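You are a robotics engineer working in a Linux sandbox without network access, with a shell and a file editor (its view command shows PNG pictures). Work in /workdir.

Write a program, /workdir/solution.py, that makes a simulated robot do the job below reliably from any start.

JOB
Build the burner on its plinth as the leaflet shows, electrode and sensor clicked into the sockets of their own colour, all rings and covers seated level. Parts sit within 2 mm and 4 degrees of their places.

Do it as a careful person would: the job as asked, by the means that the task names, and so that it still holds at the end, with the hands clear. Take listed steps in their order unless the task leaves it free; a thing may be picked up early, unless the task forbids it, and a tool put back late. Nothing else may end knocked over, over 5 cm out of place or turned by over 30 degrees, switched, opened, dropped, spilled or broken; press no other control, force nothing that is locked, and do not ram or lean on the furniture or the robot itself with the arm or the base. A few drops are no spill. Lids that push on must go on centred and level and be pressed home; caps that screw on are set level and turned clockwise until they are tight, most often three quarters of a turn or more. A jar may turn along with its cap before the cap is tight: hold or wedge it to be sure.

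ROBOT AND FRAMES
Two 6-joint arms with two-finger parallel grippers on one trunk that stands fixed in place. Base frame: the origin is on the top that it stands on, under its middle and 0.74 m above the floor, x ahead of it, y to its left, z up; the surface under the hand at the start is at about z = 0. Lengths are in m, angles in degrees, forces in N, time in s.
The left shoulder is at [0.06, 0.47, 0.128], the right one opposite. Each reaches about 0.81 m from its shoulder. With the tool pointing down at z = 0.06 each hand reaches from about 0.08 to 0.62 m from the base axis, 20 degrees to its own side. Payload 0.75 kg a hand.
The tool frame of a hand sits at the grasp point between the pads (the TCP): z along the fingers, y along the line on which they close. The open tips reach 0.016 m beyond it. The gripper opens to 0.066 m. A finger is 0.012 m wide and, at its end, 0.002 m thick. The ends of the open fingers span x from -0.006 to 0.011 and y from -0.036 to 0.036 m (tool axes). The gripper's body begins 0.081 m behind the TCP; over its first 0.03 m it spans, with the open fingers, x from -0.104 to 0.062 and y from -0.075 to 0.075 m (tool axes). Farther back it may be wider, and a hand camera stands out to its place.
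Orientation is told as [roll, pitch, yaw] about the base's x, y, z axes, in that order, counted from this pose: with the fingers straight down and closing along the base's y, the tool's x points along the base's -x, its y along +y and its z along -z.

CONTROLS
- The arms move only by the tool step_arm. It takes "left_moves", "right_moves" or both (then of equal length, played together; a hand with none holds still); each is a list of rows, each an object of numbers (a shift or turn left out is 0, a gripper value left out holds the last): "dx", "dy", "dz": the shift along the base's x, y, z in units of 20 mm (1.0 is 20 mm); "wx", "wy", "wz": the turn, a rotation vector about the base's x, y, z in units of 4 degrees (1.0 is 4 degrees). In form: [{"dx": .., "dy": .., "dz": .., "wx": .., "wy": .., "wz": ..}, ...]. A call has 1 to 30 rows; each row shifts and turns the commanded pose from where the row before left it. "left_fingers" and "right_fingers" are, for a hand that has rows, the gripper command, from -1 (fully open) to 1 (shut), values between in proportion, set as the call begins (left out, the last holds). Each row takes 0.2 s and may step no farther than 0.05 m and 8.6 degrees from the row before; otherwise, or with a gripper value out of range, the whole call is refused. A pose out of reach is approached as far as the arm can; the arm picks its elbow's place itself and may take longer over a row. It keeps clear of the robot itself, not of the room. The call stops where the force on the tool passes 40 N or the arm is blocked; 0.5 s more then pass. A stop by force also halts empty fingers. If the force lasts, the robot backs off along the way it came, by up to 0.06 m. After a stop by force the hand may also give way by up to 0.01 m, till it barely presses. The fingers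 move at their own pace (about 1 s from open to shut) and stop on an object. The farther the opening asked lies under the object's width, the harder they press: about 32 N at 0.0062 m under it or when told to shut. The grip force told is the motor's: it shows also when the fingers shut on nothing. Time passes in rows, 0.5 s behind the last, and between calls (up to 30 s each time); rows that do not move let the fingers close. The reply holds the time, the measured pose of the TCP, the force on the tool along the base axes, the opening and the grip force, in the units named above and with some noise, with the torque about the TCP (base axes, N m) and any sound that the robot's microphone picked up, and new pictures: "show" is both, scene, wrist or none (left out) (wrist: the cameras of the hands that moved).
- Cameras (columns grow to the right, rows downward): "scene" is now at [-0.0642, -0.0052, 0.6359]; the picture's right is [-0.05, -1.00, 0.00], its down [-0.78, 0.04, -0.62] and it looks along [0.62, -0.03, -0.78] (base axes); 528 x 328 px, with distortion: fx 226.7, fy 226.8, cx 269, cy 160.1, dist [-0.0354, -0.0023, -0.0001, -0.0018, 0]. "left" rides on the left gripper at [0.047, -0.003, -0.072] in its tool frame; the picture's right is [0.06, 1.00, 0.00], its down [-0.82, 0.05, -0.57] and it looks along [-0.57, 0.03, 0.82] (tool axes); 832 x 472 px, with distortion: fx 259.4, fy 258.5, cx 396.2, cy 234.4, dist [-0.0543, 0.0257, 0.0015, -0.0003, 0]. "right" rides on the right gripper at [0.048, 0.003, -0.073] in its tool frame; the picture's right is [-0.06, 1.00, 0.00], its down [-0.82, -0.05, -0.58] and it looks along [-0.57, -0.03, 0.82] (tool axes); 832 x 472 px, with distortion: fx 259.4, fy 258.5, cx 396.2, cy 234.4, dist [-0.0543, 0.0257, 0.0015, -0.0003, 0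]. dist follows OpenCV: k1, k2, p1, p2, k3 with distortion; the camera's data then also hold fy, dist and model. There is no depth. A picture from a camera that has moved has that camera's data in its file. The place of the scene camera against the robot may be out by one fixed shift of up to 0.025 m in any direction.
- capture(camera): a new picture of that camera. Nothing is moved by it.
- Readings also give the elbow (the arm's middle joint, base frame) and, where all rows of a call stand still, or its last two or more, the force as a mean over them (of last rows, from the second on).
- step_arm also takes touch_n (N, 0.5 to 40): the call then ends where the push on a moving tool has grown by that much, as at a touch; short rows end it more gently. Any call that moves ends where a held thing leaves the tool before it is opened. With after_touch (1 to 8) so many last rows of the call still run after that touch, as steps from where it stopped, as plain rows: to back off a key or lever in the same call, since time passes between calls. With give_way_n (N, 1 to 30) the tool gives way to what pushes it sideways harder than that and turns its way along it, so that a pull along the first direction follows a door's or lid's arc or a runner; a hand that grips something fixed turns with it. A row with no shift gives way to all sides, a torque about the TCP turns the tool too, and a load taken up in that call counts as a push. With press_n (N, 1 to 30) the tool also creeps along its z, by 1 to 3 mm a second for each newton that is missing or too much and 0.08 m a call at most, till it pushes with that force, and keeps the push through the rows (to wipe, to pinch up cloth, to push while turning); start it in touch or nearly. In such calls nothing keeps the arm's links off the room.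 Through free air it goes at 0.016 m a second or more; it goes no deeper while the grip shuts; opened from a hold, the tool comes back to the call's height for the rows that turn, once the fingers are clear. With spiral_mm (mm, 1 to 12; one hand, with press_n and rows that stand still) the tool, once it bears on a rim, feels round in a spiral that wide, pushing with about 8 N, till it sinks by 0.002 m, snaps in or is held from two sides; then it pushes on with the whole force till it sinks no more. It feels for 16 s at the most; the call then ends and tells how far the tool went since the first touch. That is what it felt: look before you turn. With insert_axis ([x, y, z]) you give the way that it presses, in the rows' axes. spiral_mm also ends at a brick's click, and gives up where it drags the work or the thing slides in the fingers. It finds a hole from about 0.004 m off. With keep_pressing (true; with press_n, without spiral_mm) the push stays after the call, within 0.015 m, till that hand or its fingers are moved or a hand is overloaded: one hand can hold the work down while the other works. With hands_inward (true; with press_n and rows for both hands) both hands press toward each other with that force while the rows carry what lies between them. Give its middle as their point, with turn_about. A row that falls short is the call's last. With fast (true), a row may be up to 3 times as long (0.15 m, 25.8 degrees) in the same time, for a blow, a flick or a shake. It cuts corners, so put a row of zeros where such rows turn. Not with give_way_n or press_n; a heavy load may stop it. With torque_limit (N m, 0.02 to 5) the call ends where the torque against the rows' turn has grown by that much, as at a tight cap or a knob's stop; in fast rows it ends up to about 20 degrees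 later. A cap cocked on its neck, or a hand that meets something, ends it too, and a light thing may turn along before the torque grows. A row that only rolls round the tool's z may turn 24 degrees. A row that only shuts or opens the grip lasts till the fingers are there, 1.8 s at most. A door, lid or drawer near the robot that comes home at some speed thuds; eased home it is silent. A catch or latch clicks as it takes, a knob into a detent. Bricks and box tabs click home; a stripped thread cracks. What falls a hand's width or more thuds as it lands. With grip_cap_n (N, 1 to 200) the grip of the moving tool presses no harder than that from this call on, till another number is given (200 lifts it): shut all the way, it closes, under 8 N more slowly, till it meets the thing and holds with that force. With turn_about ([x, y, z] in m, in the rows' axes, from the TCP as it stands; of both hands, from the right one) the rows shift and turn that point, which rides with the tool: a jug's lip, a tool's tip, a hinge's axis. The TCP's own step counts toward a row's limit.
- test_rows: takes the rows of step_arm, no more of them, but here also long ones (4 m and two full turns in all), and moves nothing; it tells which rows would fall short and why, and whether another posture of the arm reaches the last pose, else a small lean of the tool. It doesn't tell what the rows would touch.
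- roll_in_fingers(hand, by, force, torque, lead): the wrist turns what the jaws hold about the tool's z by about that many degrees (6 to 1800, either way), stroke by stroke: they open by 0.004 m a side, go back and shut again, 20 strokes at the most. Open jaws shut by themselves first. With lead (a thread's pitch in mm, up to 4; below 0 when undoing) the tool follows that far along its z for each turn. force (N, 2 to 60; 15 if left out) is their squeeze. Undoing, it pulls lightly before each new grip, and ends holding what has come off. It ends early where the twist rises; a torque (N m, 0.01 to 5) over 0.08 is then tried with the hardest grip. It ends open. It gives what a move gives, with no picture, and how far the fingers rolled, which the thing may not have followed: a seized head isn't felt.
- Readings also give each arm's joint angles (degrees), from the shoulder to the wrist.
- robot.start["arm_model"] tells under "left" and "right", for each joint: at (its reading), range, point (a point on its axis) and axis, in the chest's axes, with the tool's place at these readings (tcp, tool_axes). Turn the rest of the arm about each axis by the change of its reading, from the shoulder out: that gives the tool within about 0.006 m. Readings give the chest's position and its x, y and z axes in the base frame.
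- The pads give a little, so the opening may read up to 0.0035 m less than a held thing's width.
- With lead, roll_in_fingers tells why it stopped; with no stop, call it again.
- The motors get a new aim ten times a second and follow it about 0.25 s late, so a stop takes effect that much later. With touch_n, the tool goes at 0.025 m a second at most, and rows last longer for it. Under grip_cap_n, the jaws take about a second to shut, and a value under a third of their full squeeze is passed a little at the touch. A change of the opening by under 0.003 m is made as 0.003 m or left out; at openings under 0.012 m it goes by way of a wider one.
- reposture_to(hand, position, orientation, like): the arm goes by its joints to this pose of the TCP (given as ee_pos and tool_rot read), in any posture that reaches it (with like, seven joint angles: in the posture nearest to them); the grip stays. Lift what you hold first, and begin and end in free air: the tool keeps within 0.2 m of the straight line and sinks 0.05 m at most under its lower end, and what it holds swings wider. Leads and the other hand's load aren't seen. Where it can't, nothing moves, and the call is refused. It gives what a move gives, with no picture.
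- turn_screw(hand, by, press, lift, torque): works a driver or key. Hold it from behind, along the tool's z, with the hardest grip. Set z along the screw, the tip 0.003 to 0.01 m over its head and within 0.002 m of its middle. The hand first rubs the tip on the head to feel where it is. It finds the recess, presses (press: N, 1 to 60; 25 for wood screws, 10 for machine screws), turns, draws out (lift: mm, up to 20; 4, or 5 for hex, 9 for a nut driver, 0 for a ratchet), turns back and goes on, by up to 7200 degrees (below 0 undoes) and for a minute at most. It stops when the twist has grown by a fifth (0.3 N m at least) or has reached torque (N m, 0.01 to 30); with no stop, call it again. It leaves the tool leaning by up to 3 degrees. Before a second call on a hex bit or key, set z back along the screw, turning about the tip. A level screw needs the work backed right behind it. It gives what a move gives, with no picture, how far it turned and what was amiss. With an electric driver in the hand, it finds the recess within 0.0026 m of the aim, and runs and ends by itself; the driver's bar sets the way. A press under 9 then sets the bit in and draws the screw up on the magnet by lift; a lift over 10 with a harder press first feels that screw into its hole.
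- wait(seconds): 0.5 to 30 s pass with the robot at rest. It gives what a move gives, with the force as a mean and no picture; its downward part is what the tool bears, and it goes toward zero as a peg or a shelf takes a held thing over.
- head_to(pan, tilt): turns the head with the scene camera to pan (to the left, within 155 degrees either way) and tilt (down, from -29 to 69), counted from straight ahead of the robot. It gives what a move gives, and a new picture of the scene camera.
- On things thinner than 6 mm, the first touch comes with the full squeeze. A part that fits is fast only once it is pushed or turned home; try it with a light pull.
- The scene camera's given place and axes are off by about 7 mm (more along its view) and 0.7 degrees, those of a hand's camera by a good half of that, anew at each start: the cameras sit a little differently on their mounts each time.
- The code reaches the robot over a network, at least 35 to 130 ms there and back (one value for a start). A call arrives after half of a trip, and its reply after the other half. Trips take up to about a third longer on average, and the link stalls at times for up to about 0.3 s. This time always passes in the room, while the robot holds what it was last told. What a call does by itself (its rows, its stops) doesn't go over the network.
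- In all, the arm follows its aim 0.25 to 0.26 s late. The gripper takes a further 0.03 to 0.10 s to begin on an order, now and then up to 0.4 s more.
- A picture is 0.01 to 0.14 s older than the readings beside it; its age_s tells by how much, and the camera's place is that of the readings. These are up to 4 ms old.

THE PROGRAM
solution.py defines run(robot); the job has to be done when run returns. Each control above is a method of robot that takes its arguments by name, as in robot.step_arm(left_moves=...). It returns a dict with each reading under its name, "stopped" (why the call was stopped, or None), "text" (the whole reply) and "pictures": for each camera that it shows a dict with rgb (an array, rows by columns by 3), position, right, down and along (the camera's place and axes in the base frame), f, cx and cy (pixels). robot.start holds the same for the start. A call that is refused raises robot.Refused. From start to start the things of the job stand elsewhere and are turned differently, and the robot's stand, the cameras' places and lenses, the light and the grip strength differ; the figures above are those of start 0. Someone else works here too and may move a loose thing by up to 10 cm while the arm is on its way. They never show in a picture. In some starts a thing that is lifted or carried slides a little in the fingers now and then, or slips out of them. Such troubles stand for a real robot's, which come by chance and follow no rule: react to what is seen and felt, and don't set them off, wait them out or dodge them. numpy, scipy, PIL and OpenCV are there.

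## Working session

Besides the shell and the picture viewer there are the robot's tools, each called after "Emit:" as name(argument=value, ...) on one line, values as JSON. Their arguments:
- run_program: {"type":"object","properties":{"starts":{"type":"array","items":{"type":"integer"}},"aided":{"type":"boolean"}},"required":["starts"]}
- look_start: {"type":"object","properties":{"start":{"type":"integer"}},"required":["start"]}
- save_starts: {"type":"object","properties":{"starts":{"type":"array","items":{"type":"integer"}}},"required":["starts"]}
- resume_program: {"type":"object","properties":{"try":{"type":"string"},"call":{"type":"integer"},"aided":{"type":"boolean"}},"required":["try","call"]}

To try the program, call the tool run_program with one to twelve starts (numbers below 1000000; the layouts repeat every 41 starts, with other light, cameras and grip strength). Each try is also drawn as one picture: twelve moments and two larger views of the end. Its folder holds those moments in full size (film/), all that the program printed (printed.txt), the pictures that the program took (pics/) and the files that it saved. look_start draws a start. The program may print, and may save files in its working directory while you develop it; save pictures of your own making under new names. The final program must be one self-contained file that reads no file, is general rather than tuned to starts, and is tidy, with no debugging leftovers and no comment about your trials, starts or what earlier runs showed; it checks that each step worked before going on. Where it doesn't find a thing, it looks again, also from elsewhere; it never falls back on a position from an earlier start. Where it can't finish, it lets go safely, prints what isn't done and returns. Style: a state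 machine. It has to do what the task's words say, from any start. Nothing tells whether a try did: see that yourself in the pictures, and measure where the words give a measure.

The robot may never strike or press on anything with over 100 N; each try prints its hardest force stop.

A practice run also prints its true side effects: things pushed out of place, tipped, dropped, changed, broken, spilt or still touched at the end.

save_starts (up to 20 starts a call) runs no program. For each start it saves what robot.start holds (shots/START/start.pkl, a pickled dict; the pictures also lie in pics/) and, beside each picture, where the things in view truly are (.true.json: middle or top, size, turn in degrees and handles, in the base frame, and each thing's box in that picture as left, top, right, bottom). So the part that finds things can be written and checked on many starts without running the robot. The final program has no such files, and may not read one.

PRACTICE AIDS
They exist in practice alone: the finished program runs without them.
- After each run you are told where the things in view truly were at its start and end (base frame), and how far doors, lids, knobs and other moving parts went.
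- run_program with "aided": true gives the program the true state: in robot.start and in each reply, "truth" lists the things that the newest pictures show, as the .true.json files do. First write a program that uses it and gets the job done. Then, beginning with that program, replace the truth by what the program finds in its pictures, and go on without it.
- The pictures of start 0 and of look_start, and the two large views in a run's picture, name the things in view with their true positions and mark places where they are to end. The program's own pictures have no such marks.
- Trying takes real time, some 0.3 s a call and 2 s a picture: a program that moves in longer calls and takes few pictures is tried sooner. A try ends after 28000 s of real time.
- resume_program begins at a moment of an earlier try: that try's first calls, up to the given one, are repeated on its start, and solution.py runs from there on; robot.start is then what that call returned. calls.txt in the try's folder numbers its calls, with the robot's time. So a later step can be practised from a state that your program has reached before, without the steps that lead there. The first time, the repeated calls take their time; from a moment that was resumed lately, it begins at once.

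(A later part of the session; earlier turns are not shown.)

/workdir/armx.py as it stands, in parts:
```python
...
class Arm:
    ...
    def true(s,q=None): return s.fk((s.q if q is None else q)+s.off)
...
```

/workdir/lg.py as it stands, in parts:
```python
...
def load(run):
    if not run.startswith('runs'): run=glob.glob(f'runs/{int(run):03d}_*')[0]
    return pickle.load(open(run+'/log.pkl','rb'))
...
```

```bash
cd /workdir && cat src/d_view.py
```

```text
# ---------------------------------------------------------------- pictures

class View:
    """A picture, its lens and the camera's frame (x right, y down, z ahead)."""

    def __init__(self, picture):
        self.image = cv2.GaussianBlur(np.asarray(picture['rgb'], np.float32), (0, 0), 0.5)
        self.focus = np.array([picture['f'], picture.get('fy', picture['f'])])
        self.middle = np.array([picture['cx'], picture['cy']])
        self.distortion = picture.get('dist', [0.0] * 5)
        self.frame = pose(picture['position'], squared_up([picture[name] for name in ('right', 'down', 'along')]))
        self.grain = float(np.median(np.linalg.norm(np.diff(self.image[::4], axis=1), axis=2)))
        self.hiders = []
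        self.mask([])

    def mask(self, polygons):
        """Leave these polygons and the picture's border out of all searching."""
        self.open = np.pad(np.ones(np.array(self.image.shape[:2]) - 8, np.uint8), 4)
        for polygon in polygons:
            cv2.fillPoly(self.open, [np.int32(polygon)], 0)
            cv2.polylines(self.open, [np.int32(polygon)], True, 0, 9)
        self._slants = None

    def pixels(self, points):
        """Pixels of points in the base frame; points outside the lens's cone come out far off the picture."""
        local = (points - self.frame[:3, 3]) @ self.frame[:3, :3]
        depth = np.maximum(local[..., 2], 1e-3)
        x, y = local[..., 0] / depth, local[..., 1] / depth
        k1, k2, p1, p2, k3 = self.distortion
        r2 = x * x + y * y
        scale = 1 + r2 * (k1 + r2 * (k2 + r2 * k3))
        plane = np.stack([x * scale + 2 * p1 * x * y + p2 * (r2 + 2 * x * x),
                          y * scale + 2 * p2 * x * y + p1 * (r2 + 2 * y * y)], -1)
        return np.where((r2 < 4)[..., None], plane * self.focus + self.middle, -1e3)

    def edge_pixels(self, points, tangents):
        """Pixels of edge points, the edges' normals in the picture, and how long a metre of edge looks."""
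        pixels = self.pixels(points)
        along = (self.pixels(points + 1e-4 * tangents) - pixels) / 1e-4
        return pixels, unit(along)[..., ::-1] * (1, -1), np.linalg.norm(along, axis=-1)

    def shows(self, pixels):
        columns = np.clip(np.round(pixels[..., 0]), 0, self.open.shape[1] - 1).astype(int)
        rows = np.clip(np.round(pixels[..., 1]), 0, self.open.shape[0] - 1).astype(int)
        return self.open[rows, columns] > 0

    def unhidden(self, points, hiders):
        """Which points in the base frame this picture shows, with these things in the way."""
        shown = self.shows(self.pixels(points))
        for hider, place in hiders:
            shown &= ~hider.hides(carry(inverse(place), points), carry(inverse(place), self.frame[:3, 3]))
        return shown

    def outline(self, shape, frame):
        """The shape's edge points and tangents that this picture shows, in the shape's frame."""
        points, tangents = shape.outline(carry(inverse(frame), self.frame[:3, 3]))
        shown = self.unhidden(carry(frame, points), self.hiders)
        return points[shown], tangents[shown]

    def colours(self, shape, frame):
        """The picture's colours at points of the shape's skin that it shows."""
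        points = carry(frame, shape.skin[np.linspace(0, len(shape.skin) - 1, 400).astype(int)])
        pixels = self.pixels(points[self.unhidden(points, self.hiders + [(shape, frame)])])
        return sample(self.image, pixels[None])[0] if len(pixels) else np.zeros((0, 3))

    def slants(self):
        """For each pixel the doubled angle of its edge as a vector, of length 0 (no edge) to 1 (a clear one)."""
        if self._slants is None:
            self._slants = edge_slants(self.image, self.grain) * self.open[..., None]
        return self._slants

    def nearest_edges(self, pixels, normals, reach):
        """How far along each normal the nearest edge lies (px), and how clear it is (0 to 1)."""
        steps = np.arange(-reach - 1, reach + 1.01, 0.25)
        tangents = normals[:, ::-1] * (-1, 1)
        across = pixels[:, None] + normals[:, None] * steps[:, None]
        profile = sum(sample(self.image, across + k * tangents[:, None], cv2.INTER_CUBIC)
                      for k in (-1.5, -0.5, 0.5, 1.5)) / 4
        slope = np.linalg.norm(profile[:, 4:] - profile[:, :-4], axis=2)
        before, here, after = slope[:, :-2], slope[:, 1:-1], slope[:, 2:]
        steps = steps[3:-3]
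        peaks = np.where((here > after) & (here >= before), np.maximum(here - 1.2 * self.grain - 0.5, 0), 0)
        best = np.arange(len(pixels)), np.argmax(np.sqrt(peaks) * np.exp(-0.5 * (steps / reach) ** 2), axis=1)
        bend = before[best] - 2 * here[best] + after[best] - 1e-9
        offsets = steps[best[1]] + 0.25 * np.clip(0.5 * (before[best] - after[best]) / bend, -1, 1)
        return offsets, peaks[best] / (peaks[best] + 4)


def sample(image, pixels, method=cv2.INTER_LINEAR):
    return cv2.remap(image, pixels.astype(np.float32), None, method, borderMode=cv2.BORDER_CONSTANT)


def edge_slants(image, grain):
    smooth = cv2.GaussianBlur(image, (0, 0), 0.8)
    gx, gy = cv2.Sobel(smooth, cv2.CV_32F, 1, 0) / 8, cv2.Sobel(smooth, cv2.CV_32F, 0, 1) / 8
    xx, yy, xy = (gx * gx).sum(2), (gy * gy).sum(2), (gx * gy).sum(2)
    return np.dstack([xx - yy, 2 * xy]) / (xx + yy + (2 + grain) ** 2)[..., None]


# ---------------------------------------------------------------- fitting shapes to pictures

# How far (px) the rounds of a fit look for edges.
WIDE, CLOSE, FINE = (8, 7, 6, 5, 4, 3, 2, 1.5), (4, 3, 2, 2, 1.5, 1.5), (2, 1.5, 1.5)


class Sighting:
    """Where a shape was found, how well that is known, and how much of its outline was met by edges."""

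    def __init__(self, frame, certainty, match, count):
        self.frame, self.certainty, self.match, self.count = frame, certainty, match, count


def edge_equations(shape, frame, view, reach):
    """For each outline point: its motion across its edge per step of the frame, the way to go, and a weight."""
    points, tangents = view.outline(shape, frame)
    if not len(points):
        return np.zeros((0, 6)), np.zeros(0), np.zeros(0)
    points = carry(frame, points)
    pixels, normals, _ = view.edge_pixels(points, tangents @ frame[:3, :3].T)
    offsets, weights = view.nearest_edges(pixels, normals, reach)
    by_shift = np.stack([((view.pixels(points + 1e-5 * axis) - pixels) * normals).sum(1) / 1e-5
                         for axis in np.eye(3)], 1)
    return np.hstack([by_shift, np.cross(points - frame[:3, 3], by_shift)]), offsets, weights


def fit(shape, guess, views, spread, reaches=CLOSE):
    """Draw the shape's outline onto the pictures' edges; spread is the guess's doubt along and about x, y, z."""
    frame, prior = guess, np.diag(np.asarray(spread, float) ** -2.0)
    for reach in reaches:
        rows, offsets, weights = (np.concatenate(column) for column in
                                  zip(*[edge_equations(shape, frame, view, reach) for view in views]))
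        step = np.zeros(6)
        for width in (1.0, 0.6, 0.4, 0.3, 0.25):
            trust = weights / (1 + ((offsets - rows @ step) / (width * reach)) ** 2)
            certainty = (rows * trust[:, None]).T @ rows
            step = np.linalg.solve(certainty + prior, rows.T @ (trust * offsets) + prior @ gap(guess, frame))
        frame = nudged(frame, step)
    met = weights * np.exp(-((offsets - rows @ step) / 0.7) ** 2)
    return Sighting(frame, certainty, met.sum() / max(len(met), 1), len(met))


def edge_scores(shape, frames, views, most_points=120):
    """For each of many frames that are much alike, how well the shape's outline runs along edges there."""
    scores, count = np.zeros(len(frames)), 10
    for view in views:
        points, tangents = view.outline(shape, frames[len(frames) // 2])
        if len(points):
            some = np.linspace(0, len(points) - 1, min(most_points, len(points))).astype(int)
            axes = frames[:, :3, :3].transpose(0, 2, 1)
            pixels, normals, _ = view.edge_pixels(points[some] @ axes + frames[:, None, :3, 3], tangents[some] @ axes)
            slants = sample(view.slants(), pixels)
            nx, ny = normals[..., 0], normals[..., 1]
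            scores += (slants[..., 0] * (nx * nx - ny * ny) + slants[..., 1] * 2 * nx * ny).sum(1)
            count += len(some)
    return scores / count


def best_fit(shape, frames, views, spread, keep=3, reaches=CLOSE):
    """The best of the fits that start from the likeliest frames."""
    likeliest = frames[np.argsort(-edge_scores(shape, frames, views))[:keep]]
    return max((fit(shape, frame, views, spread, reaches) for frame in likeliest), key=lambda sighting: sighting.match)


def grid(width, step, third=0.0, third_step=1.0):
    """Vectors on a grid that reaches out by width in x and y, and by third in z."""
    lines = [np.arange(-round(w / s), round(w / s) + 1) * s for w, s in ((width, step), (width, step), (third, third_step))]
    return np.array(list(itertools.product(*lines)))


def around(frame, shifts=((0, 0, 0),), turns=((0, 0, 0),), height=0.0):
    """The frame, turned in each way about its point at that height, and shifted in each way."""
    axes = Rotation.from_rotvec(np.array(turns, float)).as_matrix() @ frame[:3, :3]
    frames = np.tile(np.eye(4), (len(axes), len(shifts), 1, 1))
    frames[..., :3, :3] = axes[:, None]
    frames[..., :3, 3] = (carry(frame, UP * height) - axes[:, :, 2] * height)[:, None] + shifts
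    return frames.reshape(-1, 4, 4)


# ---------------------------------------------------------------- the table seen from above

class Chart:
    """A grid over the part of the table that the arms work on; rows run along x, columns along y."""

    def __init__(self, step):
        self.step, self.corner = step, np.array([0.04, -0.72])
        self.places = self.corner + step * np.moveaxis(np.mgrid[:int(0.62 / step), :int(1.38 / step)], 0, -1)

    def cells(self, points):
        cells = np.round((points[..., :2] - self.corner) / self.step).astype(int)
        return tuple(np.moveaxis(np.clip(cells, 0, np.array(self.places.shape[:2]) - 1), -1, 0))

    def laid(self, view, height):
        """The picture as laid onto the level plane at that height, and where it shows that plane."""
        pixels = view.pixels(np.dstack([self.places, np.full(self.places.shape[:2], height)]))
        return sample(view.image, pixels), view.shows(pixels)

    def spots(self, shape, frames, views, keep):
        """The likeliest poses of a shape that stands like one of the frames, but anywhere on the table."""
        layers, found = {}, []
        for frame in frames:
            points, tangents = shape.outline(carry(inverse(frame), UP * 0.4))
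            points, tangents = carry(frame, points), tangents @ frame[:3, :3].T
            levels = np.round(points[:, 2] / (4 * MM)).astype(int)
            size = int(np.abs(points[:, :2]).max() / self.step) + 1
            cells = np.round(points[:, :2] / self.step).astype(int) + size
            doubled = 2 * np.arctan2(tangents[:, 1], tangents[:, 0])
            votes = np.zeros(self.places.shape[:2] + (3,), np.float32)
            for level in set(levels):
                if level not in layers:
                    layers[level] = self.edges(views, level * 4 * MM)
                kernel = np.zeros((2 * size + 1, 2 * size + 1, 3), np.float32)
                np.add.at(kernel, tuple(cells[levels == level].T),
                          np.c_[np.cos(doubled), -np.sin(doubled), np.ones(len(doubled))][levels == level])
                for k in range(3):
                    votes[..., k] += cv2.filter2D(layers[level][k], -1, kernel[..., k], borderType=cv2.BORDER_CONSTANT)
            scores = (votes[..., 0] + votes[..., 1]) / (votes[..., 2] + 0.4 * len(points))
            peaks = np.argwhere(scores == cv2.dilate(scores, np.ones((15, 15))))
            for cell in map(tuple, peaks[np.argsort(-scores[tuple(peaks.T)])[:keep]]):
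                found.append((scores[cell], shifted(frame, (*self.places[cell], 0))))
        trace_spots(found)
        return [frame for _, frame in sorted(found, key=lambda item: -item[0])[:keep]]

    def edges(self, views, height):
        """The sums over the pictures of both parts of their edges' slants at that height, and of their cover."""
        total = np.zeros((3,) + self.places.shape[:2], np.float32)
        for view in views:
            image, shown = self.laid(view, height)
            shown = cv2.erode(np.uint8(shown), np.ones((3, 3)))
            total += np.moveaxis(np.dstack([edge_slants(image, view.grain), shown]), -1, 0) * shown
        return total
```

```bash
cd /workdir && cat src/e_arm.py src/f_bench.py
```

```text
# ---------------------------------------------------------------- the arms

class Arm:
    """One arm with its gripper and camera. Poses are true ones, as far as offsets, flange and mount are known."""

    JOINTS = [0, 1, 3, 4, 5, 6]
    PLAY = np.array([0.2, 1.2, 0.35, 0.2, 0.15, 0.2]) * DEG
    SCATTER = np.array([0.06, 0.15, 0.13, 0.1, 0.1, 0.1]) * DEG
    STIFFNESS = np.array([140.0, 130.0, 150.0, 70.0, 70.0, 70.0])
    LOWEST = np.array([-160, -95, 18, -120, 25, -165]) * DEG
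    HIGHEST = np.array([160, 66, 165, 120, 122, 165]) * DEG

    def __init__(self, robot, side):
        self.robot, self.side = robot, side
        self.sign = 1 if side == 'left' else -1
        model, chest = robot.start['arm_model'][side], np.array(robot.start['chest position'])
        self.model_joints = np.array(model['at'])[self.JOINTS] * DEG
        self.model_tool = pose(np.array(model['tcp']) + chest, squared_up(model['tool_axes']))
        self.pivots = np.array(model['point'])[self.JOINTS] + chest
        self.axes = unit(np.array(model['axis'])[self.JOINTS])
        self.offsets, self.flange = np.zeros(6), np.eye(4)
        self.read(robot.start)
        self.nominal_mount = inverse(self.reading) @ View(robot.start['pictures'][side]).frame
        self.mount = self.nominal_mount
        self.aim = self.joints
        self.command = pose(self.reading[:3, 3], FINGERS_DOWN)
        self.sag = gap(self.reading, self.command)

    def kinematics(self, joints):
        """The tool's frame as the motors tell it, and its Jacobian, for one or many sets of joint angles."""
        frame = np.broadcast_to(np.eye(4), joints.shape[:-1] + (4, 4))
        axes, pivots = [], []
        for axis, pivot, angle in zip(self.axes, self.pivots, np.moveaxis(joints - self.model_joints, -1, 0)):
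            axes.append(frame[..., :3, :3] @ axis)
            pivots.append(frame[..., :3, :3] @ pivot + frame[..., :3, 3])
            twist = pose(np.cross(pivot, axis), cross_matrix(axis)) - np.diag([0, 0, 0, 1])
            angle = angle[..., None, None]
            frame = frame @ (np.eye(4) + np.sin(angle) * twist + (1 - np.cos(angle)) * (twist @ twist))
        frame = frame @ self.model_tool
        axes, levers = np.stack(axes, -2), frame[..., None, :3, 3] - np.stack(pivots, -2)
        return frame, np.swapaxes(np.concatenate([np.cross(axes, levers), axes], -1), -1, -2)

    def tool(self, joints=None):
        return self.kinematics((self.joints if joints is None else joints) + self.offsets)[0] @ self.flange

    def heading(self, places):
        return np.arctan2(places[..., 1] - self.pivots[0, 1], places[..., 0] - self.pivots[0, 0])

    def solve(self, goals, seeds=None):
        """Joint angles for one or many tool poses, and by how much they keep inside the limits (below 0: no way)."""
        goals = np.asarray(goals) @ inverse(self.flange)
        joints = seeds
        if seeds is None:
            heading = self.heading(goals[..., :3, 3])
            joints = np.zeros(heading.shape + (6,)) + np.array([0, 15, 75, 0, 80, 0]) * DEG
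            joints[..., 0] = heading * self.axes[0, 2]
            roll = wrap(heading - np.arctan2(-goals[..., 0, 1], goals[..., 1, 1]))
            joints[..., 5] = roll * self.axes[0, 2]
        for _ in range(20):
            frames, jacobians = self.kinematics(joints + self.offsets)
            errors = gap(goals, frames)
            reached = np.abs(errors).max(-1) < 1e-5
            if reached.all():
                break
            transposed = np.swapaxes(jacobians, -1, -2)
            steps = np.linalg.solve(transposed @ jacobians + 1e-6 * np.eye(6), transposed @ errors[..., None])[..., 0]
            joints = joints + steps / np.maximum(1, np.abs(steps).max(-1, keepdims=True) / 0.3)
        joints = wrap(joints)
        return joints, np.where(reached, np.minimum(joints - self.LOWEST, self.HIGHEST - joints).min(-1), -1.0)

    def read(self, reply):
        """Take in a reply; the joint angles are refined by the tool's pose, which is told more finely."""
        turned = Rotation.from_euler('xyz', reply[self.side + '_tool_rot'], degrees=True).as_matrix()
        self.reading = pose(reply[self.side + '_ee_pos'], turned @ FINGERS_DOWN)
        self.opening = reply[self.side + '_opening']
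        self.force = np.array(reply[self.side + '_contact_force'])
        joints = np.array(reply[self.side + '_joint angles'])[self.JOINTS] * DEG
        frame, jacobian = self.kinematics(joints)
        weights = np.array([10.0] * 3 + [1.0] * 3)
        self.joints = joints + np.linalg.lstsq(np.vstack([jacobian * weights[:, None], np.eye(6)]),
                                               np.r_[gap(self.reading, frame) * weights, np.zeros(6)], rcond=None)[0]

    def rows_to(self, aims, split=True):
        """The rows that take the joints' aim through the given ones, and the command that they end on."""
        rows, command = [], self.command
        for frame in self.kinematics(np.array(aims))[0]:
            step = gap(nudged(frame, -self.sag), command)
            command = nudged(command, step)
            count = int(max(np.linalg.norm(step[:3]) / 0.049, np.linalg.norm(step[3:]) / (8.4 * DEG))) * split + 1
            row = np.r_[step[:3] / 0.02, step[3:] / (4 * DEG)] / count
            rows += [dict(zip(('dx', 'dy', 'dz', 'wx', 'wy', 'wz'), row.tolist()))] * count
        return rows, command

    def send(self, aims, in_touch=False, **options):
        """Play the aims. In free air, what the joints then lag behind by more than their play is put down to sag."""
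        rows, self.command = self.rows_to(aims)
        self.aim = np.array(aims[-1])
        for first in range(0, len(rows), 30):
            last = first + 30 >= len(rows)
            reply = self.robot.step_arm(**{self.side + '_moves': rows[first:first + 30]}, **(options if last else {}))
            self.read(reply)
            if reply['stopped'] or 'out of reach' in reply['text']:
                trace('!!', reply['stopped'], [line for line in reply['text'].split('\n') if not line.startswith(('left', 'right', 'chest', 'head', 'clock'))])
                self.command = self.reading
                self.aim = self.joints
                break
        if not in_touch:
            self.aim = self.joints + np.clip(self.aim - self.joints, -self.PLAY, self.PLAY)
            self.sag = gap(self.kinematics(self.aim)[0], self.command)
        return reply

    def led(self, path):
        """Aims that run ahead of a path of joint angles by the joints' play."""
        steps = np.diff(np.vstack([self.joints, path]), axis=0)
        return path + self.PLAY * np.clip(steps / (0.1 * DEG), -1, 1)

    def line_to(self, goal, start, stride):
        """Joint angles along the straight line from the start's joint angles to a tool pose."""
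        origin = self.tool(start)
        way = gap(goal, origin)
        count = int(max(np.linalg.norm(way[:3]) / stride, np.linalg.norm(way[3:]) / (5 * DEG))) + 1
        frames = [nudged(origin, way * (i + 1) / count) for i in range(count)]
        return self.solve(frames, np.tile(start, (count, 1)))[0]

    def arc_to(self, goal, start):
        """Joint angles that swing from the start's to a tool pose, while its height changes evenly."""
        end, origin = self.solve(goal)[0], self.tool(start)
        distance = np.linalg.norm(goal[:3, 3] - origin[:3, 3])
        count = int(max(distance / 0.03, np.abs(end - start).max() / (7 * DEG))) + 3
        shares = (1 - np.cos(np.pi * np.arange(1, count + 1) / count)) / 2
        path = start + np.outer(shares, end - start)
        frames = self.tool(path)
        frames[:, 2, 3] = origin[2, 3] + shares * (goal[2, 3] - origin[2, 3])
        return self.solve(frames, path)[0]

    def glide(self, goal, stride=0.012, **options):
        return self.send(self.led(self.line_to(goal, self.joints, stride)), **options)

    def swing(self, goal, **options):
        reply = self.send(self.led(self.arc_to(goal, self.joints)), **options)
        trace('swing', self.side, fmt(gap(goal, self.tool())), 'q', np.round(self.joints / DEG))
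        return reply

    def allows(self, *goals):
        """Whether the robot finds the way through these poses in reach and clear of itself."""
        path = self.arc_to(goals[0], self.joints)
        for goal in goals[1:]:
            path = np.vstack([path, self.line_to(goal, path[-1], 0.03)])
        rows = self.rows_to(path[::-(len(path) // 30 + 1)][::-1], split=False)[0]
        text = self.robot.test_rows(**{self.side + '_moves': rows})['text']
        trace('allows', text) if 'fall short' in text else None
        return 'fall short' not in text

    def settle(self, goal, carried=np.eye(4), across=0.5 * MM, height=1.2 * MM, angle=0.7 * DEG, tries=8):
        """Bring a frame that rides with the tool to the goal, moving as few of the sticky joints as will do."""
        weights = 1 / np.array([across, across, height, angle, angle, angle])
        extra = np.zeros(6)
        trace_history = []
        for attempt in range(tries + 1):
            tool = self.tool()
            error = gap(goal, tool @ carried) * weights
            trace_history.append(round(float(max(np.hypot(*error[:2]), abs(error[2]), np.linalg.norm(error[3:]))), 1))
            there = max(np.hypot(*error[:2]), abs(error[2]), np.linalg.norm(error[3:])) <= 1
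            if there or attempt == tries:
                trace('settle', trace_history, fmt(error / weights))
                return there
            jacobian = self.kinematics(self.joints + self.offsets)[1]
            jacobian[:3] -= cross_matrix(tool[:3, :3] @ carried[:3, 3]) @ jacobian[3:]
            step = self.sparing_step(jacobian * weights[:, None], error)
            before, way = self.joints, np.sign(step)
            extra = np.where(extra * way > 0, extra, 0)
            self.send([before + step + way * self.PLAY + extra])
            stuck = (self.joints - before) * way < 0.3 * np.abs(step)
            extra = np.where(stuck, extra + 0.15 * way * self.PLAY, 0)

    def sparing_step(self, jacobian, error):
        """The joint step that leaves the least error, counting the scatter of each joint that is moved."""
        scatter = 0.5 * (jacobian ** 2).sum(0) * self.SCATTER ** 2
        choices = []
        for used in np.array(list(itertools.product((True, False), repeat=6))[:-1]):
            step, columns = np.zeros(6), jacobian[:, used]
            step[used] = np.linalg.solve(columns.T @ columns + np.eye(used.sum()) * 0.3 / DEG ** 2, columns.T @ error)
            choices.append((((error - jacobian @ step) ** 2).sum() + scatter[used].sum(), step))
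        return min(choices, key=lambda choice: choice[0])[1]

    def grip(self, width, in_touch=False):
        self.send([self.aim], in_touch, **{self.side + '_fingers': float(np.clip(1 - 2 * width / WIDEST, -1, 1))})
        trace('grip', width, self.opening)

    def look(self, in_touch=False):
        reply = self.send([self.aim], in_touch, show='wrist')
        view = View(reply['pictures'][self.side])
        view.arm, view.joints, view.opening = self, self.joints, self.opening
        self.place(view)
        trace_view(view)
        return view

    def place(self, view):
        """Give a picture of this hand its true camera frame, and mask the fingers in it."""
        view.frame = self.mount
        fingers = []
        for corners, outward in zip(finger_corners(view.opening), (1, -1)):
            pixels = view.pixels(corners * MM)
            edge = view.middle[0] + 1500 * outward
            fingers.append([(edge, pixels[0, 1] - 25), pixels[0] + (60 * outward, -5), *pixels,
                            4 * pixels[4] - 3 * pixels[3], (edge, 2000)])
        view.mask(fingers)
        view.frame = self.tool(view.joints) @ self.mount


# ---------------------------------------------------------------- finding the plinth and truing the arms on it

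class Trouble(Exception):
    """A step did not work out."""


class Bench:
    """Both arms, trued on the plinth, and the plinth's frame."""

    # Stations from which a hand looks at the plinth: distance, spin, lean outward and lean sideways.
    FAR_STATIONS = ((0.17, 20, 12, 0), (0.12, 80, 5, 0))
    NEAR_STATIONS = ((0.08, 90, 0, 18), (0.08, 10, 30, 0), (0.07, -80, 0, 0), (0.08, -20, 8, -18))

    def __init__(self, robot):
        self.robot = robot
        self.arms = [Arm(robot, 'left'), Arm(robot, 'right')]
        self.plinth = None
        self.views, self.bearings = [], {}

    def park(self, arm):
        """Lift the hand and take it to its own side, out of the way."""
        goal = hand_pose((0.24, 0.42 * arm.sign, 0.24), 0.0)
        tool = arm.tool()
        if np.linalg.norm(tool[:3, 3] - goal[:3, 3]) > 0.05:
            if tool[2, 3] < 0.12:
                arm.glide(shifted(tool, UP * (0.135 - tool[2, 3])))
            arm.swing(goal)

    def make_way(self, arm):
        self.park(next(other for other in self.arms if other is not arm))

    def station(self, arm, target, distance, spin, lean, side_lean=0):
        """A pose in easy reach whose fingers point at the target, or as near to it as the arm gets."""
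        heading = arm.heading(target)
        outward = np.array([np.cos(heading), np.sin(heading), 0])
        axes = (turn(UP * heading) @ turn([side_lean * DEG, -lean * DEG, 0])
                @ turn(UP * spin * DEG * arm.sign) @ FINGERS_DOWN)
        goals = [pose(target - distance * axes[:, 2] + outward * way * MM, axes)
                 for way in sorted(range(-200, 150, 10), key=abs)]
        return goals[int(np.argmax(arm.solve(goals)[1] > 6 * DEG))]

    def find_plinth(self):
        """Find the plinth roughly with the scene camera, turning the head if need be."""
        for arm in self.arms:
            self.park(arm)
        for pan in (0, 20, -20):
            view = View(self.robot.head_to(pan=pan, tilt=54)['pictures']['scene'])
            frames = Chart(3 * MM).spots(PLINTH_AFAR, [level_pose(0, 0, 0, yaw * DEG) for yaw in range(0, 90, 4)], [view], 3)
            seen = max((fit(PLINTH_AFAR, frame, [view], [0.01] * 3 + [DEG, DEG, 3 * DEG]) for frame in frames),
                       key=lambda sighting: sighting.match)
            trace('scene', seen.match, seen.frame[:3, 3], yaw_of(seen.frame) / DEG)
            if seen.match > 0.3:
                self.plinth = level_pose(*seen.frame[:2, 3], 0, yaw_of(seen.frame))
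                return
        raise Trouble('the plinth was not found')

    def true_arm(self, arm):
        """Look at the plinth from several sides to learn where this hand and its camera really are."""
        self.make_way(arm)
        for stations, doubt in ((self.FAR_STATIONS, 0.06), (self.NEAR_STATIONS, 0.025)):
            for station in stations:
                goal = self.station(arm, carry(self.plinth, (0, 0, 0.045)), *station)
                if arm.allows(goal):
                    arm.swing(goal)
                    self.views.append(arm.look())
            own = [view for view in self.views if view.arm is arm]
            self.find_mount(arm, own)
            for view in own:
                if view not in self.bearings:
                    self.take_bearing(view, doubt)
            misfit = self.adjust()
        if misfit > 1 * MM or sum(view in self.bearings for view in own) < 4:
            raise Trouble(f'the {arm.side} arm could not be trued on the plinth')

    def find_mount(self, arm, views):
        """The fingers show in every picture of a hand; where they do tells how its camera is mounted."""
        for view in views:
            view.frame = arm.nominal_mount
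            view.mask([])
        shape = finger_shape(views[0].opening)
        seen = best_fit(shape, around(np.eye(4), grid(14 * MM, 1.4 * MM, 18 * MM, 2 * MM)), views, [0.01] * 3 + [0.3 * DEG] * 3)
        arm.mount = inverse(seen.frame) @ arm.nominal_mount
        trace('mount', arm.side, round(seen.match, 2), fmt(gap(seen.frame, np.eye(4))))
        for view in views:
            arm.place(view)

    def take_bearing(self, view, doubt):
        """Measure the plinth's pose in one picture, searching that far round where it is expected."""
        frame, spread = self.plinth, [0.01] * 3 + [4 * DEG] * 3
        if doubt:
            shifts = grid(doubt, doubt / 16, 0.45 * doubt, 0.11 * doubt)
            frame = best_fit(PLINTH_PLAIN, around(frame, shifts), [view], spread, 4, WIDE).frame
        jolts = around(frame, grid(0, 1, 3 * MM, 1.5 * MM), grid(3 * DEG, 0.75 * DEG, 1.5 * DEG, 0.75 * DEG), 45 * MM)
        seen = best_fit(PLINTH_PLAIN, jolts, [view], spread, 3)
        trace('bearing', view.arm.side, round(seen.match, 2), seen.count, fmt(gap(seen.frame, self.plinth)))
        self.bearings.pop(view, None)
        if seen.match > 0.3 and seen.count > 150:
            scatter = np.linalg.inv(seen.certainty + 1e-3 * np.eye(6)) + np.diag([0.1 * MM] * 3 + [0.03 * DEG] * 3) ** 2
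            self.bearings[view] = (view.frame, seen.frame, np.linalg.inv(np.linalg.cholesky(scatter)))

    def adjust(self):
        """Fit joint offsets, flanges and the plinth's pose to all bearings; tells the typical misfit that is left."""
        doubts = np.array([1.5, 1, 1.5, 2.5, 2.5, 2.5] + [1.5 * MM / DEG] * 3 + [0.3] * 3) * DEG
        start = self.plinth

        def misfits(values):
            for arm, own in zip(self.arms, values[3:].reshape(2, 12) * doubts):
                arm.offsets, arm.flange = own[:6], nudged(np.eye(4), own[6:])
            self.plinth = nudged(start, np.array([values[0], values[1], 0, 0, 0, 5 * values[2]]) * 0.01)
            return [gap(camera @ inverse(view.arm.tool(view.joints) @ view.arm.mount) @ self.plinth, seen)
                    for view, (camera, seen, _) in self.bearings.items()]

        def residuals(values):
            weighted = [weight @ misfit for misfit, (_, _, weight) in zip(misfits(values), self.bearings.values())]
            return np.concatenate(weighted + [values[:3] / 4, values[3:]])

        first = np.concatenate([np.zeros(3)] + [np.r_[arm.offsets, gap(arm.flange, np.eye(4))] / doubts for arm in self.arms])
        left = misfits(least_squares(residuals, first, loss='soft_l1', ftol=1e-4).x)
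        for view in self.views:
            view.arm.place(view)
        trace('adjust', self.plinth[:2, 3], round(yaw_of(self.plinth) / DEG, 2), *[f'{np.round(a.offsets / DEG, 2)} {fmt(gap(a.flange, np.eye(4)))}' for a in self.arms], *['\n      ' + fmt(m) for m in left])
        return np.median([np.linalg.norm(misfit[:3]) for misfit in left]) if left else np.inf

    def turn_to_sockets(self):
        """Of the plinth's four quarter turns, take the one at which its sockets lie where the model has them."""
        quarters = [self.plinth @ level_pose(0, 0, 0, quarter * np.pi / 2) for quarter in range(4)]
        self.plinth = max(quarters, key=lambda frame: fit(PLINTH_KEYS, frame, self.views, [1e-4] * 6, (1.5,)).match)
        trace('quarter', yaw_of(self.plinth) / DEG, [round(fit(PLINTH_KEYS, frame, self.views, [1e-4] * 6, (1.5,)).match, 2) for frame in quarters])

    def survey(self, arm, sideways=0.0):
        """Pictures from high up that cover this arm's half of the table."""
        self.make_way(arm)
        views = []
        for x, lean in ((0.2, -5), (0.33, 0), (0.36, 15)):
            goal = hand_pose((x, (0.3 + sideways) * arm.sign, 0.26), 0.0, -lean * DEG)
            if arm.allows(goal):
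                arm.swing(goal)
                views.append(arm.look())
        return views
```

```bash
cd /workdir && cat build.py harness.py dv.py ex9.py t6.py t7.py t5.py
```

```text
# build.py dev [extra.py] [run call] | final
import sys,glob,re
src=''.join(open(f).read() for f in sorted(glob.glob('/workdir/src/*.py')))
if sys.argv[1]=='final':
    src=''.join(l for l in src.splitlines(True) if not l.strip().startswith('trace'))
    assert 'trace' not in src
else:
    a=sys.argv[2:]
    if a and a[0].endswith('.py'): src+='\n'+open(a.pop(0)).read()
    src+='\nRESUME = %r\n'%((glob.glob(f'/workdir/runs/{a[0]}*')[0]+'/log.pkl',int(a[1])) if a else None,)
    src+=open('/workdir/harness.py').read()
compile(src,'solution.py','exec');open('/workdir/solution.py','w').write(src);print(len(src.splitlines()),'lines')


# ================================================================ development harness
import os, pickle, time, traceback, glob
np.set_printoptions(precision=3, suppress=True, linewidth=200)
LOG = []
NOTES = None
def fmt(g): return str(np.round(g[:3] / MM, 1)) + str(np.round(g[3:] / DEG, 2))
def trace(*a):
    clock = next((o['clock'] for _, _, o in LOG[::-1] if 'clock' in o), 0)
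    print(len(LOG) - 1, clock, *a, file=NOTES, flush=True)
def trace_view(v): v.call = len(LOG) - 1; VIEWS.append(v)
def trace_spots(f): pass
VIEWS = []
class Recorder:
    def __init__(s, robot, past=()):
        s.robot = robot; s.past = list(past)
        s.start = s.past.pop(0)[2] if s.past else robot.start
        s.Refused = robot.Refused if robot else RuntimeError
        LOG.append(('start', {}, s.start))
    def __getattr__(s, name):
        def call(**k):
            if s.past:
                n, k0, o = s.past.pop(0)
                assert n == name, ('replay differs', len(LOG), n, name)
            elif s.robot is None: raise KeyboardInterrupt
            else: o = getattr(s.robot, name)(**k); o['wall'] = time.time()
            LOG.append((name, k, o))
            return o
        return call
real_run = run
def run(robot):
    global NOTES
    NOTES = open('notes.txt', 'w')
    past = pickle.load(open(RESUME[0], 'rb'))[:RESUME[1] + 1] if RESUME else ()
    try: real_run(Recorder(robot, past))
    except Exception: trace(traceback.format_exc()); print(traceback.format_exc()[-600:])
    finally: pickle.dump(LOG, open('log.pkl', 'wb'))
# development helpers on top of the solution's sources
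import glob,pickle,json,sys,time,os
def trace(*a): pass
def trace_view(v): pass
def trace_spots(f):
    global SPOTS;SPOTS=f
for f in sorted(glob.glob('/workdir/src/*.py')): exec(compile(open(f).read(),f,'exec'))
from lg import load,pics,tile,crop
np.set_printoptions(precision=2,suppress=True,linewidth=170)
def toolT(s,h): return pose(s[h+'_ee_pos'],Rotation.from_euler('xyz',s[h+'_tool_rot'],degrees=True).as_matrix()@FINGERS_DOWN)
def draw(view,items,centre,w,h,sc,gam=.7,rot=True):
    u,v=view.pixels(np.array(centre,float)) if len(centre)==3 else centre
    im=np.ascontiguousarray((255*(crop(view.image,u,v,w,h,sc,False).clip(0,255)/255)**gam).astype(np.uint8))
    for shape,frame in items:
        for a in view.pixels(carry(frame,view.outline(shape,frame)[0])):
            cv2.circle(im,(int((a[0]-u+w/2)*sc*16),int((a[1]-v+h/2)*sc*16)),13,(0,255,255),-1,cv2.LINE_AA,4)
    return im[::-1,::-1] if rot else im
def fmt(g): return str(np.round(g[:3]/MM,1))+str(np.round(g[3:]/DEG,2))
def truth0(i):
    T={}
    for f in glob.glob(f'/workdir/shots/{i}/pics/*.true.json'):
        for t in json.load(open(f))['things']: T[t['name']]=t
    return T
class Fake:
    def __init__(s,L): s.start=L[0][2]
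def views_of(L,arms):
    V=[]
    for i,(n,k,o) in enumerate(L):
        if n=='step_arm' and o.get('pictures'):
            for c,p in o['pictures'].items():
                a=[a for a in arms if a.side==c][0];a.read(o);v=View(p);v.arm,v.joints,v.opening,v.call=a,a.joints,a.opening,i;a.place(v);V.append(v)
    return V
def ld(run,start): return pickle.load(open(f'/workdir/runs/{int(run):03d}_start{start}/log.pkl','rb'))
def bench(run,st):
    L=ld(run,st);b=Bench(Fake(L));c,b.plinth=pickle.load(open(f'/workdir/cal/{st}.pkl','rb'))
    for a,x in zip(b.arms,c): a.offsets,a.flange,a.mount=x
    return b,views_of(L,b.arms),L
def run(robot):
    b=Bench(robot);b.find_plinth();V=[]
    for arm in b.arms:
        b.true_arm(arm);V+=b.survey(arm)
    b.turn_to_sockets()
    for v in V: b.take_bearing(v,.012)
    b.views+=V;b.adjust()
from dv import *
N={'spoked burner head':HEAD_ROUND,'brass flame ring':BRASS_RING,'black cover ring':BLACK_RING,'small brass crown':CROWN,'small black cover':COVER,'mixing tube':TUBE,'spark electrode':PIN,'flame sensor':PIN}
def ways(sh,tilts,floors):
    out=[]
    for tilt in tilts:
        for d in np.arange(0,360,360 if tilt==0 else 45 if tilt<60 else 15)*DEG:
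            ax=turn(np.array([np.cos(d),np.sin(d),0])*tilt*DEG);low=-(sh.points@ax.T)[:,2].min()
            out.append((ax,[f+low for f in(floors if tilt in(0,90) else floors[:1])]))
    return out
def examine(sh,xy,views,tilts,floors):
    C=[]
    for ax,zs in ways(sh,tilts,floors):
        F=np.concatenate([around(pose(np.r_[xy-ax[:2,2]*sh.height/2,z],ax),grid(6*MM,1.5*MM)) for z in zs]);s=edge_scores(sh,F,views,80);C.append((s.max(),F[s.argmax()]))
    C.sort(key=lambda c:-c[0])
    return max((fit(sh,f,views,[.003]*3+[5*DEG]*3) for _,f in C[:3]),key=lambda s:s.match)
ims=[]
for st in map(int,sys.argv[1:]):
    b,V,L=bench(14,st);S=[v for v in V if abs(v.frame[1,3])>.22];T=truth0(st)
    for n,sh in N.items():
        if n not in T: continue
        c=np.array(T[n]['centre']);arm=b.arms[0 if c[1]>-.02 else 1];p=arm.pivots[0];c=p+turn(UP*-arm.offsets[0]*0)@(c-p)
        vs=[v for v in S if v.arm is arm and v.shows(v.pixels(c))];t=time.time()
        tilts={HEAD_ROUND:(0,8),BRASS_RING:(0,10),BLACK_RING:(0,10),CROWN:(0,12,22,32),COVER:(0,12,22,32),TUBE:(0,90),PIN:(0,)}[sh]
        best=max((examine(sh,c[:2]+d,vs,tilts,(0,.012) if sh is not PIN else(.013,)) for d in [np.zeros(2),b.plinth[:2,3]-T['burner plinth']['centre'][:2]]),key=lambda s:s.match)
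        m=carry(best.frame,UP*sh.height/2);col=[np.median(v.colours(sh,best.frame),0) for v in vs];bg=[np.median(v.image[v.open>0],0) for v in vs]
        col=np.median(col,0);bg=np.median(bg,0)
        print(n[-12:].ljust(12),st,len(vs),'match %.2f'%best.match,best.count,np.round((m-c)/MM),'tilt',T[n]['tilt'],round(tilt_of(best.frame)/DEG),np.round(col),'light %.2f warm %.2f green %.2f'%(col.mean()/bg.mean(),(col[0]-col[2])/(col[0]+col[2]),(col[1]-col[2])/(col[0]-col[2]+1)),round(time.time()-t,1))
from dv import *
ch=Chart(.0015);ims=[]
for st in map(int,sys.argv[1:]):
    b,V,L=bench(14,st);S=[v for v in V if abs(v.frame[1,3])>.22];T=truth0(st)
    tot=0;cov=0
    for v in S:
        im,sh=ch.laid(v,.025);sh=cv2.erode(np.uint8(sh),np.ones((5,5)));sl=edge_slants(im,v.grain+2)*sh[...,None]
        w=sh/(np.linalg.norm(ch.places-v.frame[:2,3],axis=2)**2+.1**2)**2;g=lambda a:cv2.GaussianBlur(a,(0,0),6)
        tot=tot+w*(g(np.linalg.norm(sl,axis=2))-np.linalg.norm(g(sl),axis=2));cov=cov+w
    sal=tot/(cov+1e-9);pk=np.argwhere((sal==cv2.dilate(sal,np.ones((17,17))))&(sal>.05));P=ch.places[tuple(pk.T)];sc=sal[tuple(pk.T)]
    ok=np.ones(len(P),bool)
    for n,r in(('spoked burner head',.075),('brass flame ring',.072),('black cover ring',.072)): ok&=np.linalg.norm(P-T[n]['centre'][:2],axis=1)>r
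    ok&=np.abs(carry(inverse(b.plinth),np.c_[P,0*sc])[:,:2]).max(1)>.11;ok&=(P[:,0]<.52)&(P[:,0]>.11)
    P,sc=P[ok],sc[ok];o=np.argsort(-sc);P,sc=P[o],sc[o];off=b.plinth[:2,3]-T['burner plinth']['centre'][:2]
    r=[]
    for n in('small brass crown','small black cover','mixing tube','spark electrode','flame sensor'):
        if n in T: d=np.linalg.norm(P-T[n]['centre'][:2]-off/2,axis=1);r.append((n[-6:],int(d.argmin()),round(d.min()/MM),round(float(sc[d.argmin()]),2)))
    print(st,len(P),r)
    im=np.dstack([sal*600]*3).clip(0,255).astype(np.uint8)
    for p in P: cv2.circle(im,tuple(int(x) for x in ch.cells(p)[::-1]),3,(255,0,0),-1)
    ims.append(im[::-1,::-1])
tile(ims[:4],2)
from dv import *
N={'spoked burner head':HEAD_ROUND,'brass flame ring':BRASS_RING,'black cover ring':BLACK_RING,'small brass crown':CROWN,'small black cover':COVER,'mixing tube':TUBE}
ch=Chart(.0015)
for st in map(int,sys.argv[1:]):
    b,V,L=bench(14,st);S=[v for v in V if abs(v.frame[1,3])>.22];T=truth0(st);off=b.plinth[:2,3]-T['burner plinth']['centre'][:2]
    for n,sh in N.items():
        t=time.time();F=ch.spots(sh,[level_pose(0,0,z) for z in(0,.012)],S,12);sc=sorted([x[0] for x in sys.modules['dv'].SPOTS])[::-1]
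        d=[np.linalg.norm(f[:2,3]-T[n]['centre'][:2]) for f in F];k=[i for i in range(len(d)) if d[i]<.025]
        print(st,n,T[n]['tilt'],k,np.round(sc[:8],2),round(time.time()-t,1))
```

View /workdir/start0/pics/000_scene.png

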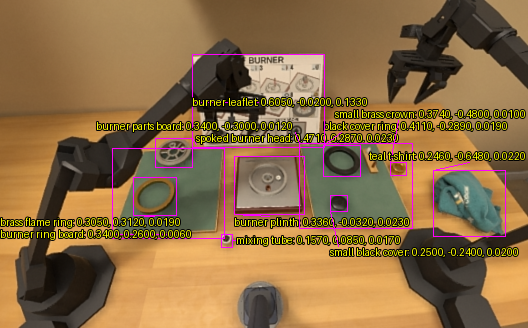

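```bash
cd /workdir && ls runs | tail -20 && cat lg.py && cat t4.py && python3 -c "
import json;d=json.load(open('shots/0/pics/000_scene.true.json'))
for t in d['things']: print(t)
print([k for k in d])"
```

```text
008_start3
008_start35
009_start35
010_start35
011_start35
012_start3
012_start35
013_start35
014_start0
014_start14
014_start16
014_start17
014_start18
014_start2
014_start20
014_start23
014_start26
014_start30
014_start34
014_start6
import pickle,numpy as np,cv2,glob
def load(run):
    if not run.startswith('runs'): run=glob.glob(f'runs/{int(run):03d}_*')[0]
    return pickle.load(open(run+'/log.pkl','rb'))
def pics(L):
    out=[]
    for i,(n,k,o) in enumerate(L):
        for c,p in o.get('pictures',{}).items():
            if i>0: out.append(dict(p,cam=c,tag=o.get('tag'),i=i,o=o))
    return out
def tile(ims,cols,out='v/a.png',labels=None):
    ims=[np.ascontiguousarray(i if i.ndim==3 else np.dstack([i]*3)).astype(np.uint8) for i in ims]
    if labels is not None:
        for i,l in zip(ims,labels): cv2.putText(i,str(l),(3,14),0,0.5,(255,255,0),1)
    H=max(i.shape[0] for i in ims);W=max(i.shape[1] for i in ims)
    ims=[np.pad(i,((0,H-i.shape[0]),(0,W-i.shape[1]),(0,0))) for i in ims]
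    while len(ims)%cols: ims.append(ims[0]*0)
    cv2.imwrite(out,np.vstack([np.hstack(ims[i:i+cols]) for i in range(0,len(ims),cols)])[:,:,::-1])
def crop(im,u,v,w,h,sc,rot=True):
    M=np.array([[sc,0,w*sc/2-u*sc],[0,sc,h*sc/2-v*sc]],float)
    o=cv2.warpAffine(im,M,(int(w*sc),int(h*sc)),flags=cv2.INTER_CUBIC)
    return o[::-1,::-1] if rot else o
from dv import *
ch=Chart(.0015);ims=[]
for st in map(int,sys.argv[1:]):
    b,V,L=bench(14,st);S=V[6:9]+V[-3:];print(st,len(V),[v.arm.side[0] for v in V])
    best=np.full(ch.places.shape[:2],-1.);im=np.zeros(ch.places.shape[:2]+(3,))
    for v in S:
        i,sh=ch.laid(v,.018);d=np.linalg.norm(ch.places-v.frame[:2,3],axis=2);w=sh*1/(d+.05);im[w>best]=i[w>best];best=np.maximum(best,w)
    ims.append((255*(im/255)**.8)[::-1,::-1])
tile(ims,2)
{'name': 'burner plinth', 'centre': [0.336, -0.032, 0.023], 'size': [0.2, 0.2, 0.045], 'yaw': 89.0, 'tilt': 0, 'foot_top_z': [0.0, 0.045], 'box': [234, 156, 304, 214]}
{'name': 'mixing tube', 'centre': [0.157, 0.085, 0.017], 'size': [0.027, 0.027, 0.034], 'yaw': 160.0, 'tilt': 0, 'foot_top_z': [0.0, 0.034], 'box': [221, 234, 232, 247]}
{'name': 'spoked burner head', 'centre': [0.471, 0.287, 0.023], 'size': [0.12, 0.12, 0.022], 'yaw': -162.0, 'tilt': 0, 'foot_top_z': [0.012, 0.034], 'box': [155, 138, 192, 167]}
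{'name': 'brass flame ring', 'centre': [0.305, 0.312, 0.019], 'size': [0.12, 0.12, 0.014], 'yaw': 165.0, 'tilt': 0, 'foot_top_z': [0.012, 0.026], 'box': [133, 177, 176, 215]}
{'name': 'black cover ring', 'centre': [0.411, -0.289, 0.019], 'size': [0.125, 0.125, 0.013], 'yaw': -169.0, 'tilt': 0, 'foot_top_z': [0.012, 0.025], 'box': [323, 145, 360, 176]}
{'name': 'small brass crown', 'centre': [0.374, -0.48, 0.01], 'size': [0.044, 0.044, 0.019], 'yaw': -22.0, 'tilt': 0, 'foot_top_z': [0.0, 0.019], 'box': [390, 162, 406, 175]}
{'name': 'small black cover', 'centre': [0.25, -0.24, 0.02], 'size': [0.049, 0.049, 0.015], 'yaw': -90.0, 'tilt': 0, 'foot_top_z': [0.012, 0.027], 'box': [330, 195, 347, 211]}
{'name': 'spark electrode', 'centre': [0.435, -0.385, 0.036], 'size': [0.01, 0.01, 0.045], 'yaw': -90.0, 'tilt': 0, 'foot_top_z': [0.013, 0.058]}
{'name': 'flame sensor', 'centre': [0.375, -0.385, 0.036], 'size': [0.01, 0.01, 0.045], 'yaw': -90.0, 'tilt': 0, 'foot_top_z': [0.013, 0.058]}
{'name': 'burner leaflet', 'centre': [0.605, -0.02, 0.133], 'size': [0.42, 0.193, 0.265], 'yaw': -90.0, 'tilt': 0, 'foot_top_z': [0.0, 0.265], 'box': [192, 54, 324, 147]}
{'name': 'burner ring board', 'centre': [0.34, 0.26, 0.006], 'size': [0.286, 0.306, 0.012], 'yaw': -90.0, 'tilt': 0, 'foot_top_z': [0.0, 0.012], 'box': [112, 148, 224, 238]}
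{'name': 'burner parts board', 'centre': [0.34, -0.3, 0.012], 'size': [0.286, 0.306, 0.023], 'yaw': -90.0, 'tilt': 0, 'foot_top_z': [0.0, 0.023], 'box': [299, 143, 412, 228]}
{'name': 'teal t-shirt', 'centre': [0.246, -0.648, 0.022], 'corners': [[0.129, -0.704, 0.005], [0.263, -0.759, 0.015], [0.341, -0.645, 0.016], [0.214, -0.542, 0.01]], 'top_z': 0.065, 'own_corners': [[0.269, -0.698, 0.003], [0.24, -0.644, 0.002], [0.307, -0.615, 0.001], [0.131, -0.692, 0.001]], 'lies_open': 0.22, 'neck': [0.21, -0.603, 0.002], 'box': [433, 170, 505, 236]}
['time_s', 'things']
```

```bash
cd /workdir && python3 t4.py 0 6 17 20 && python3 -c "
import cv2;print(cv2.imread('v/a.png').shape)"
```

```text
0 18 ['l', 'l', 'l', 'l', 'l', 'l', 'l', 'l', 'l', 'r', 'r', 'r', 'r', 'r', 'r', 'r', 'r', 'r']
6 18 ['l', 'l', 'l', 'l', 'l', 'l', 'l', 'l', 'l', 'r', 'r', 'r', 'r', 'r', 'r', 'r', 'r', 'r']
17 16 ['l', 'l', 'l', 'l', 'l', 'l', 'l', 'l', 'r', 'r', 'r', 'r', 'r', 'r', 'r', 'r']
20 18 ['l', 'l', 'l', 'l', 'l', 'l', 'l', 'l', 'l', 'r', 'r', 'r', 'r', 'r', 'r', 'r', 'r', 'r']
(826, 1838, 3)
```

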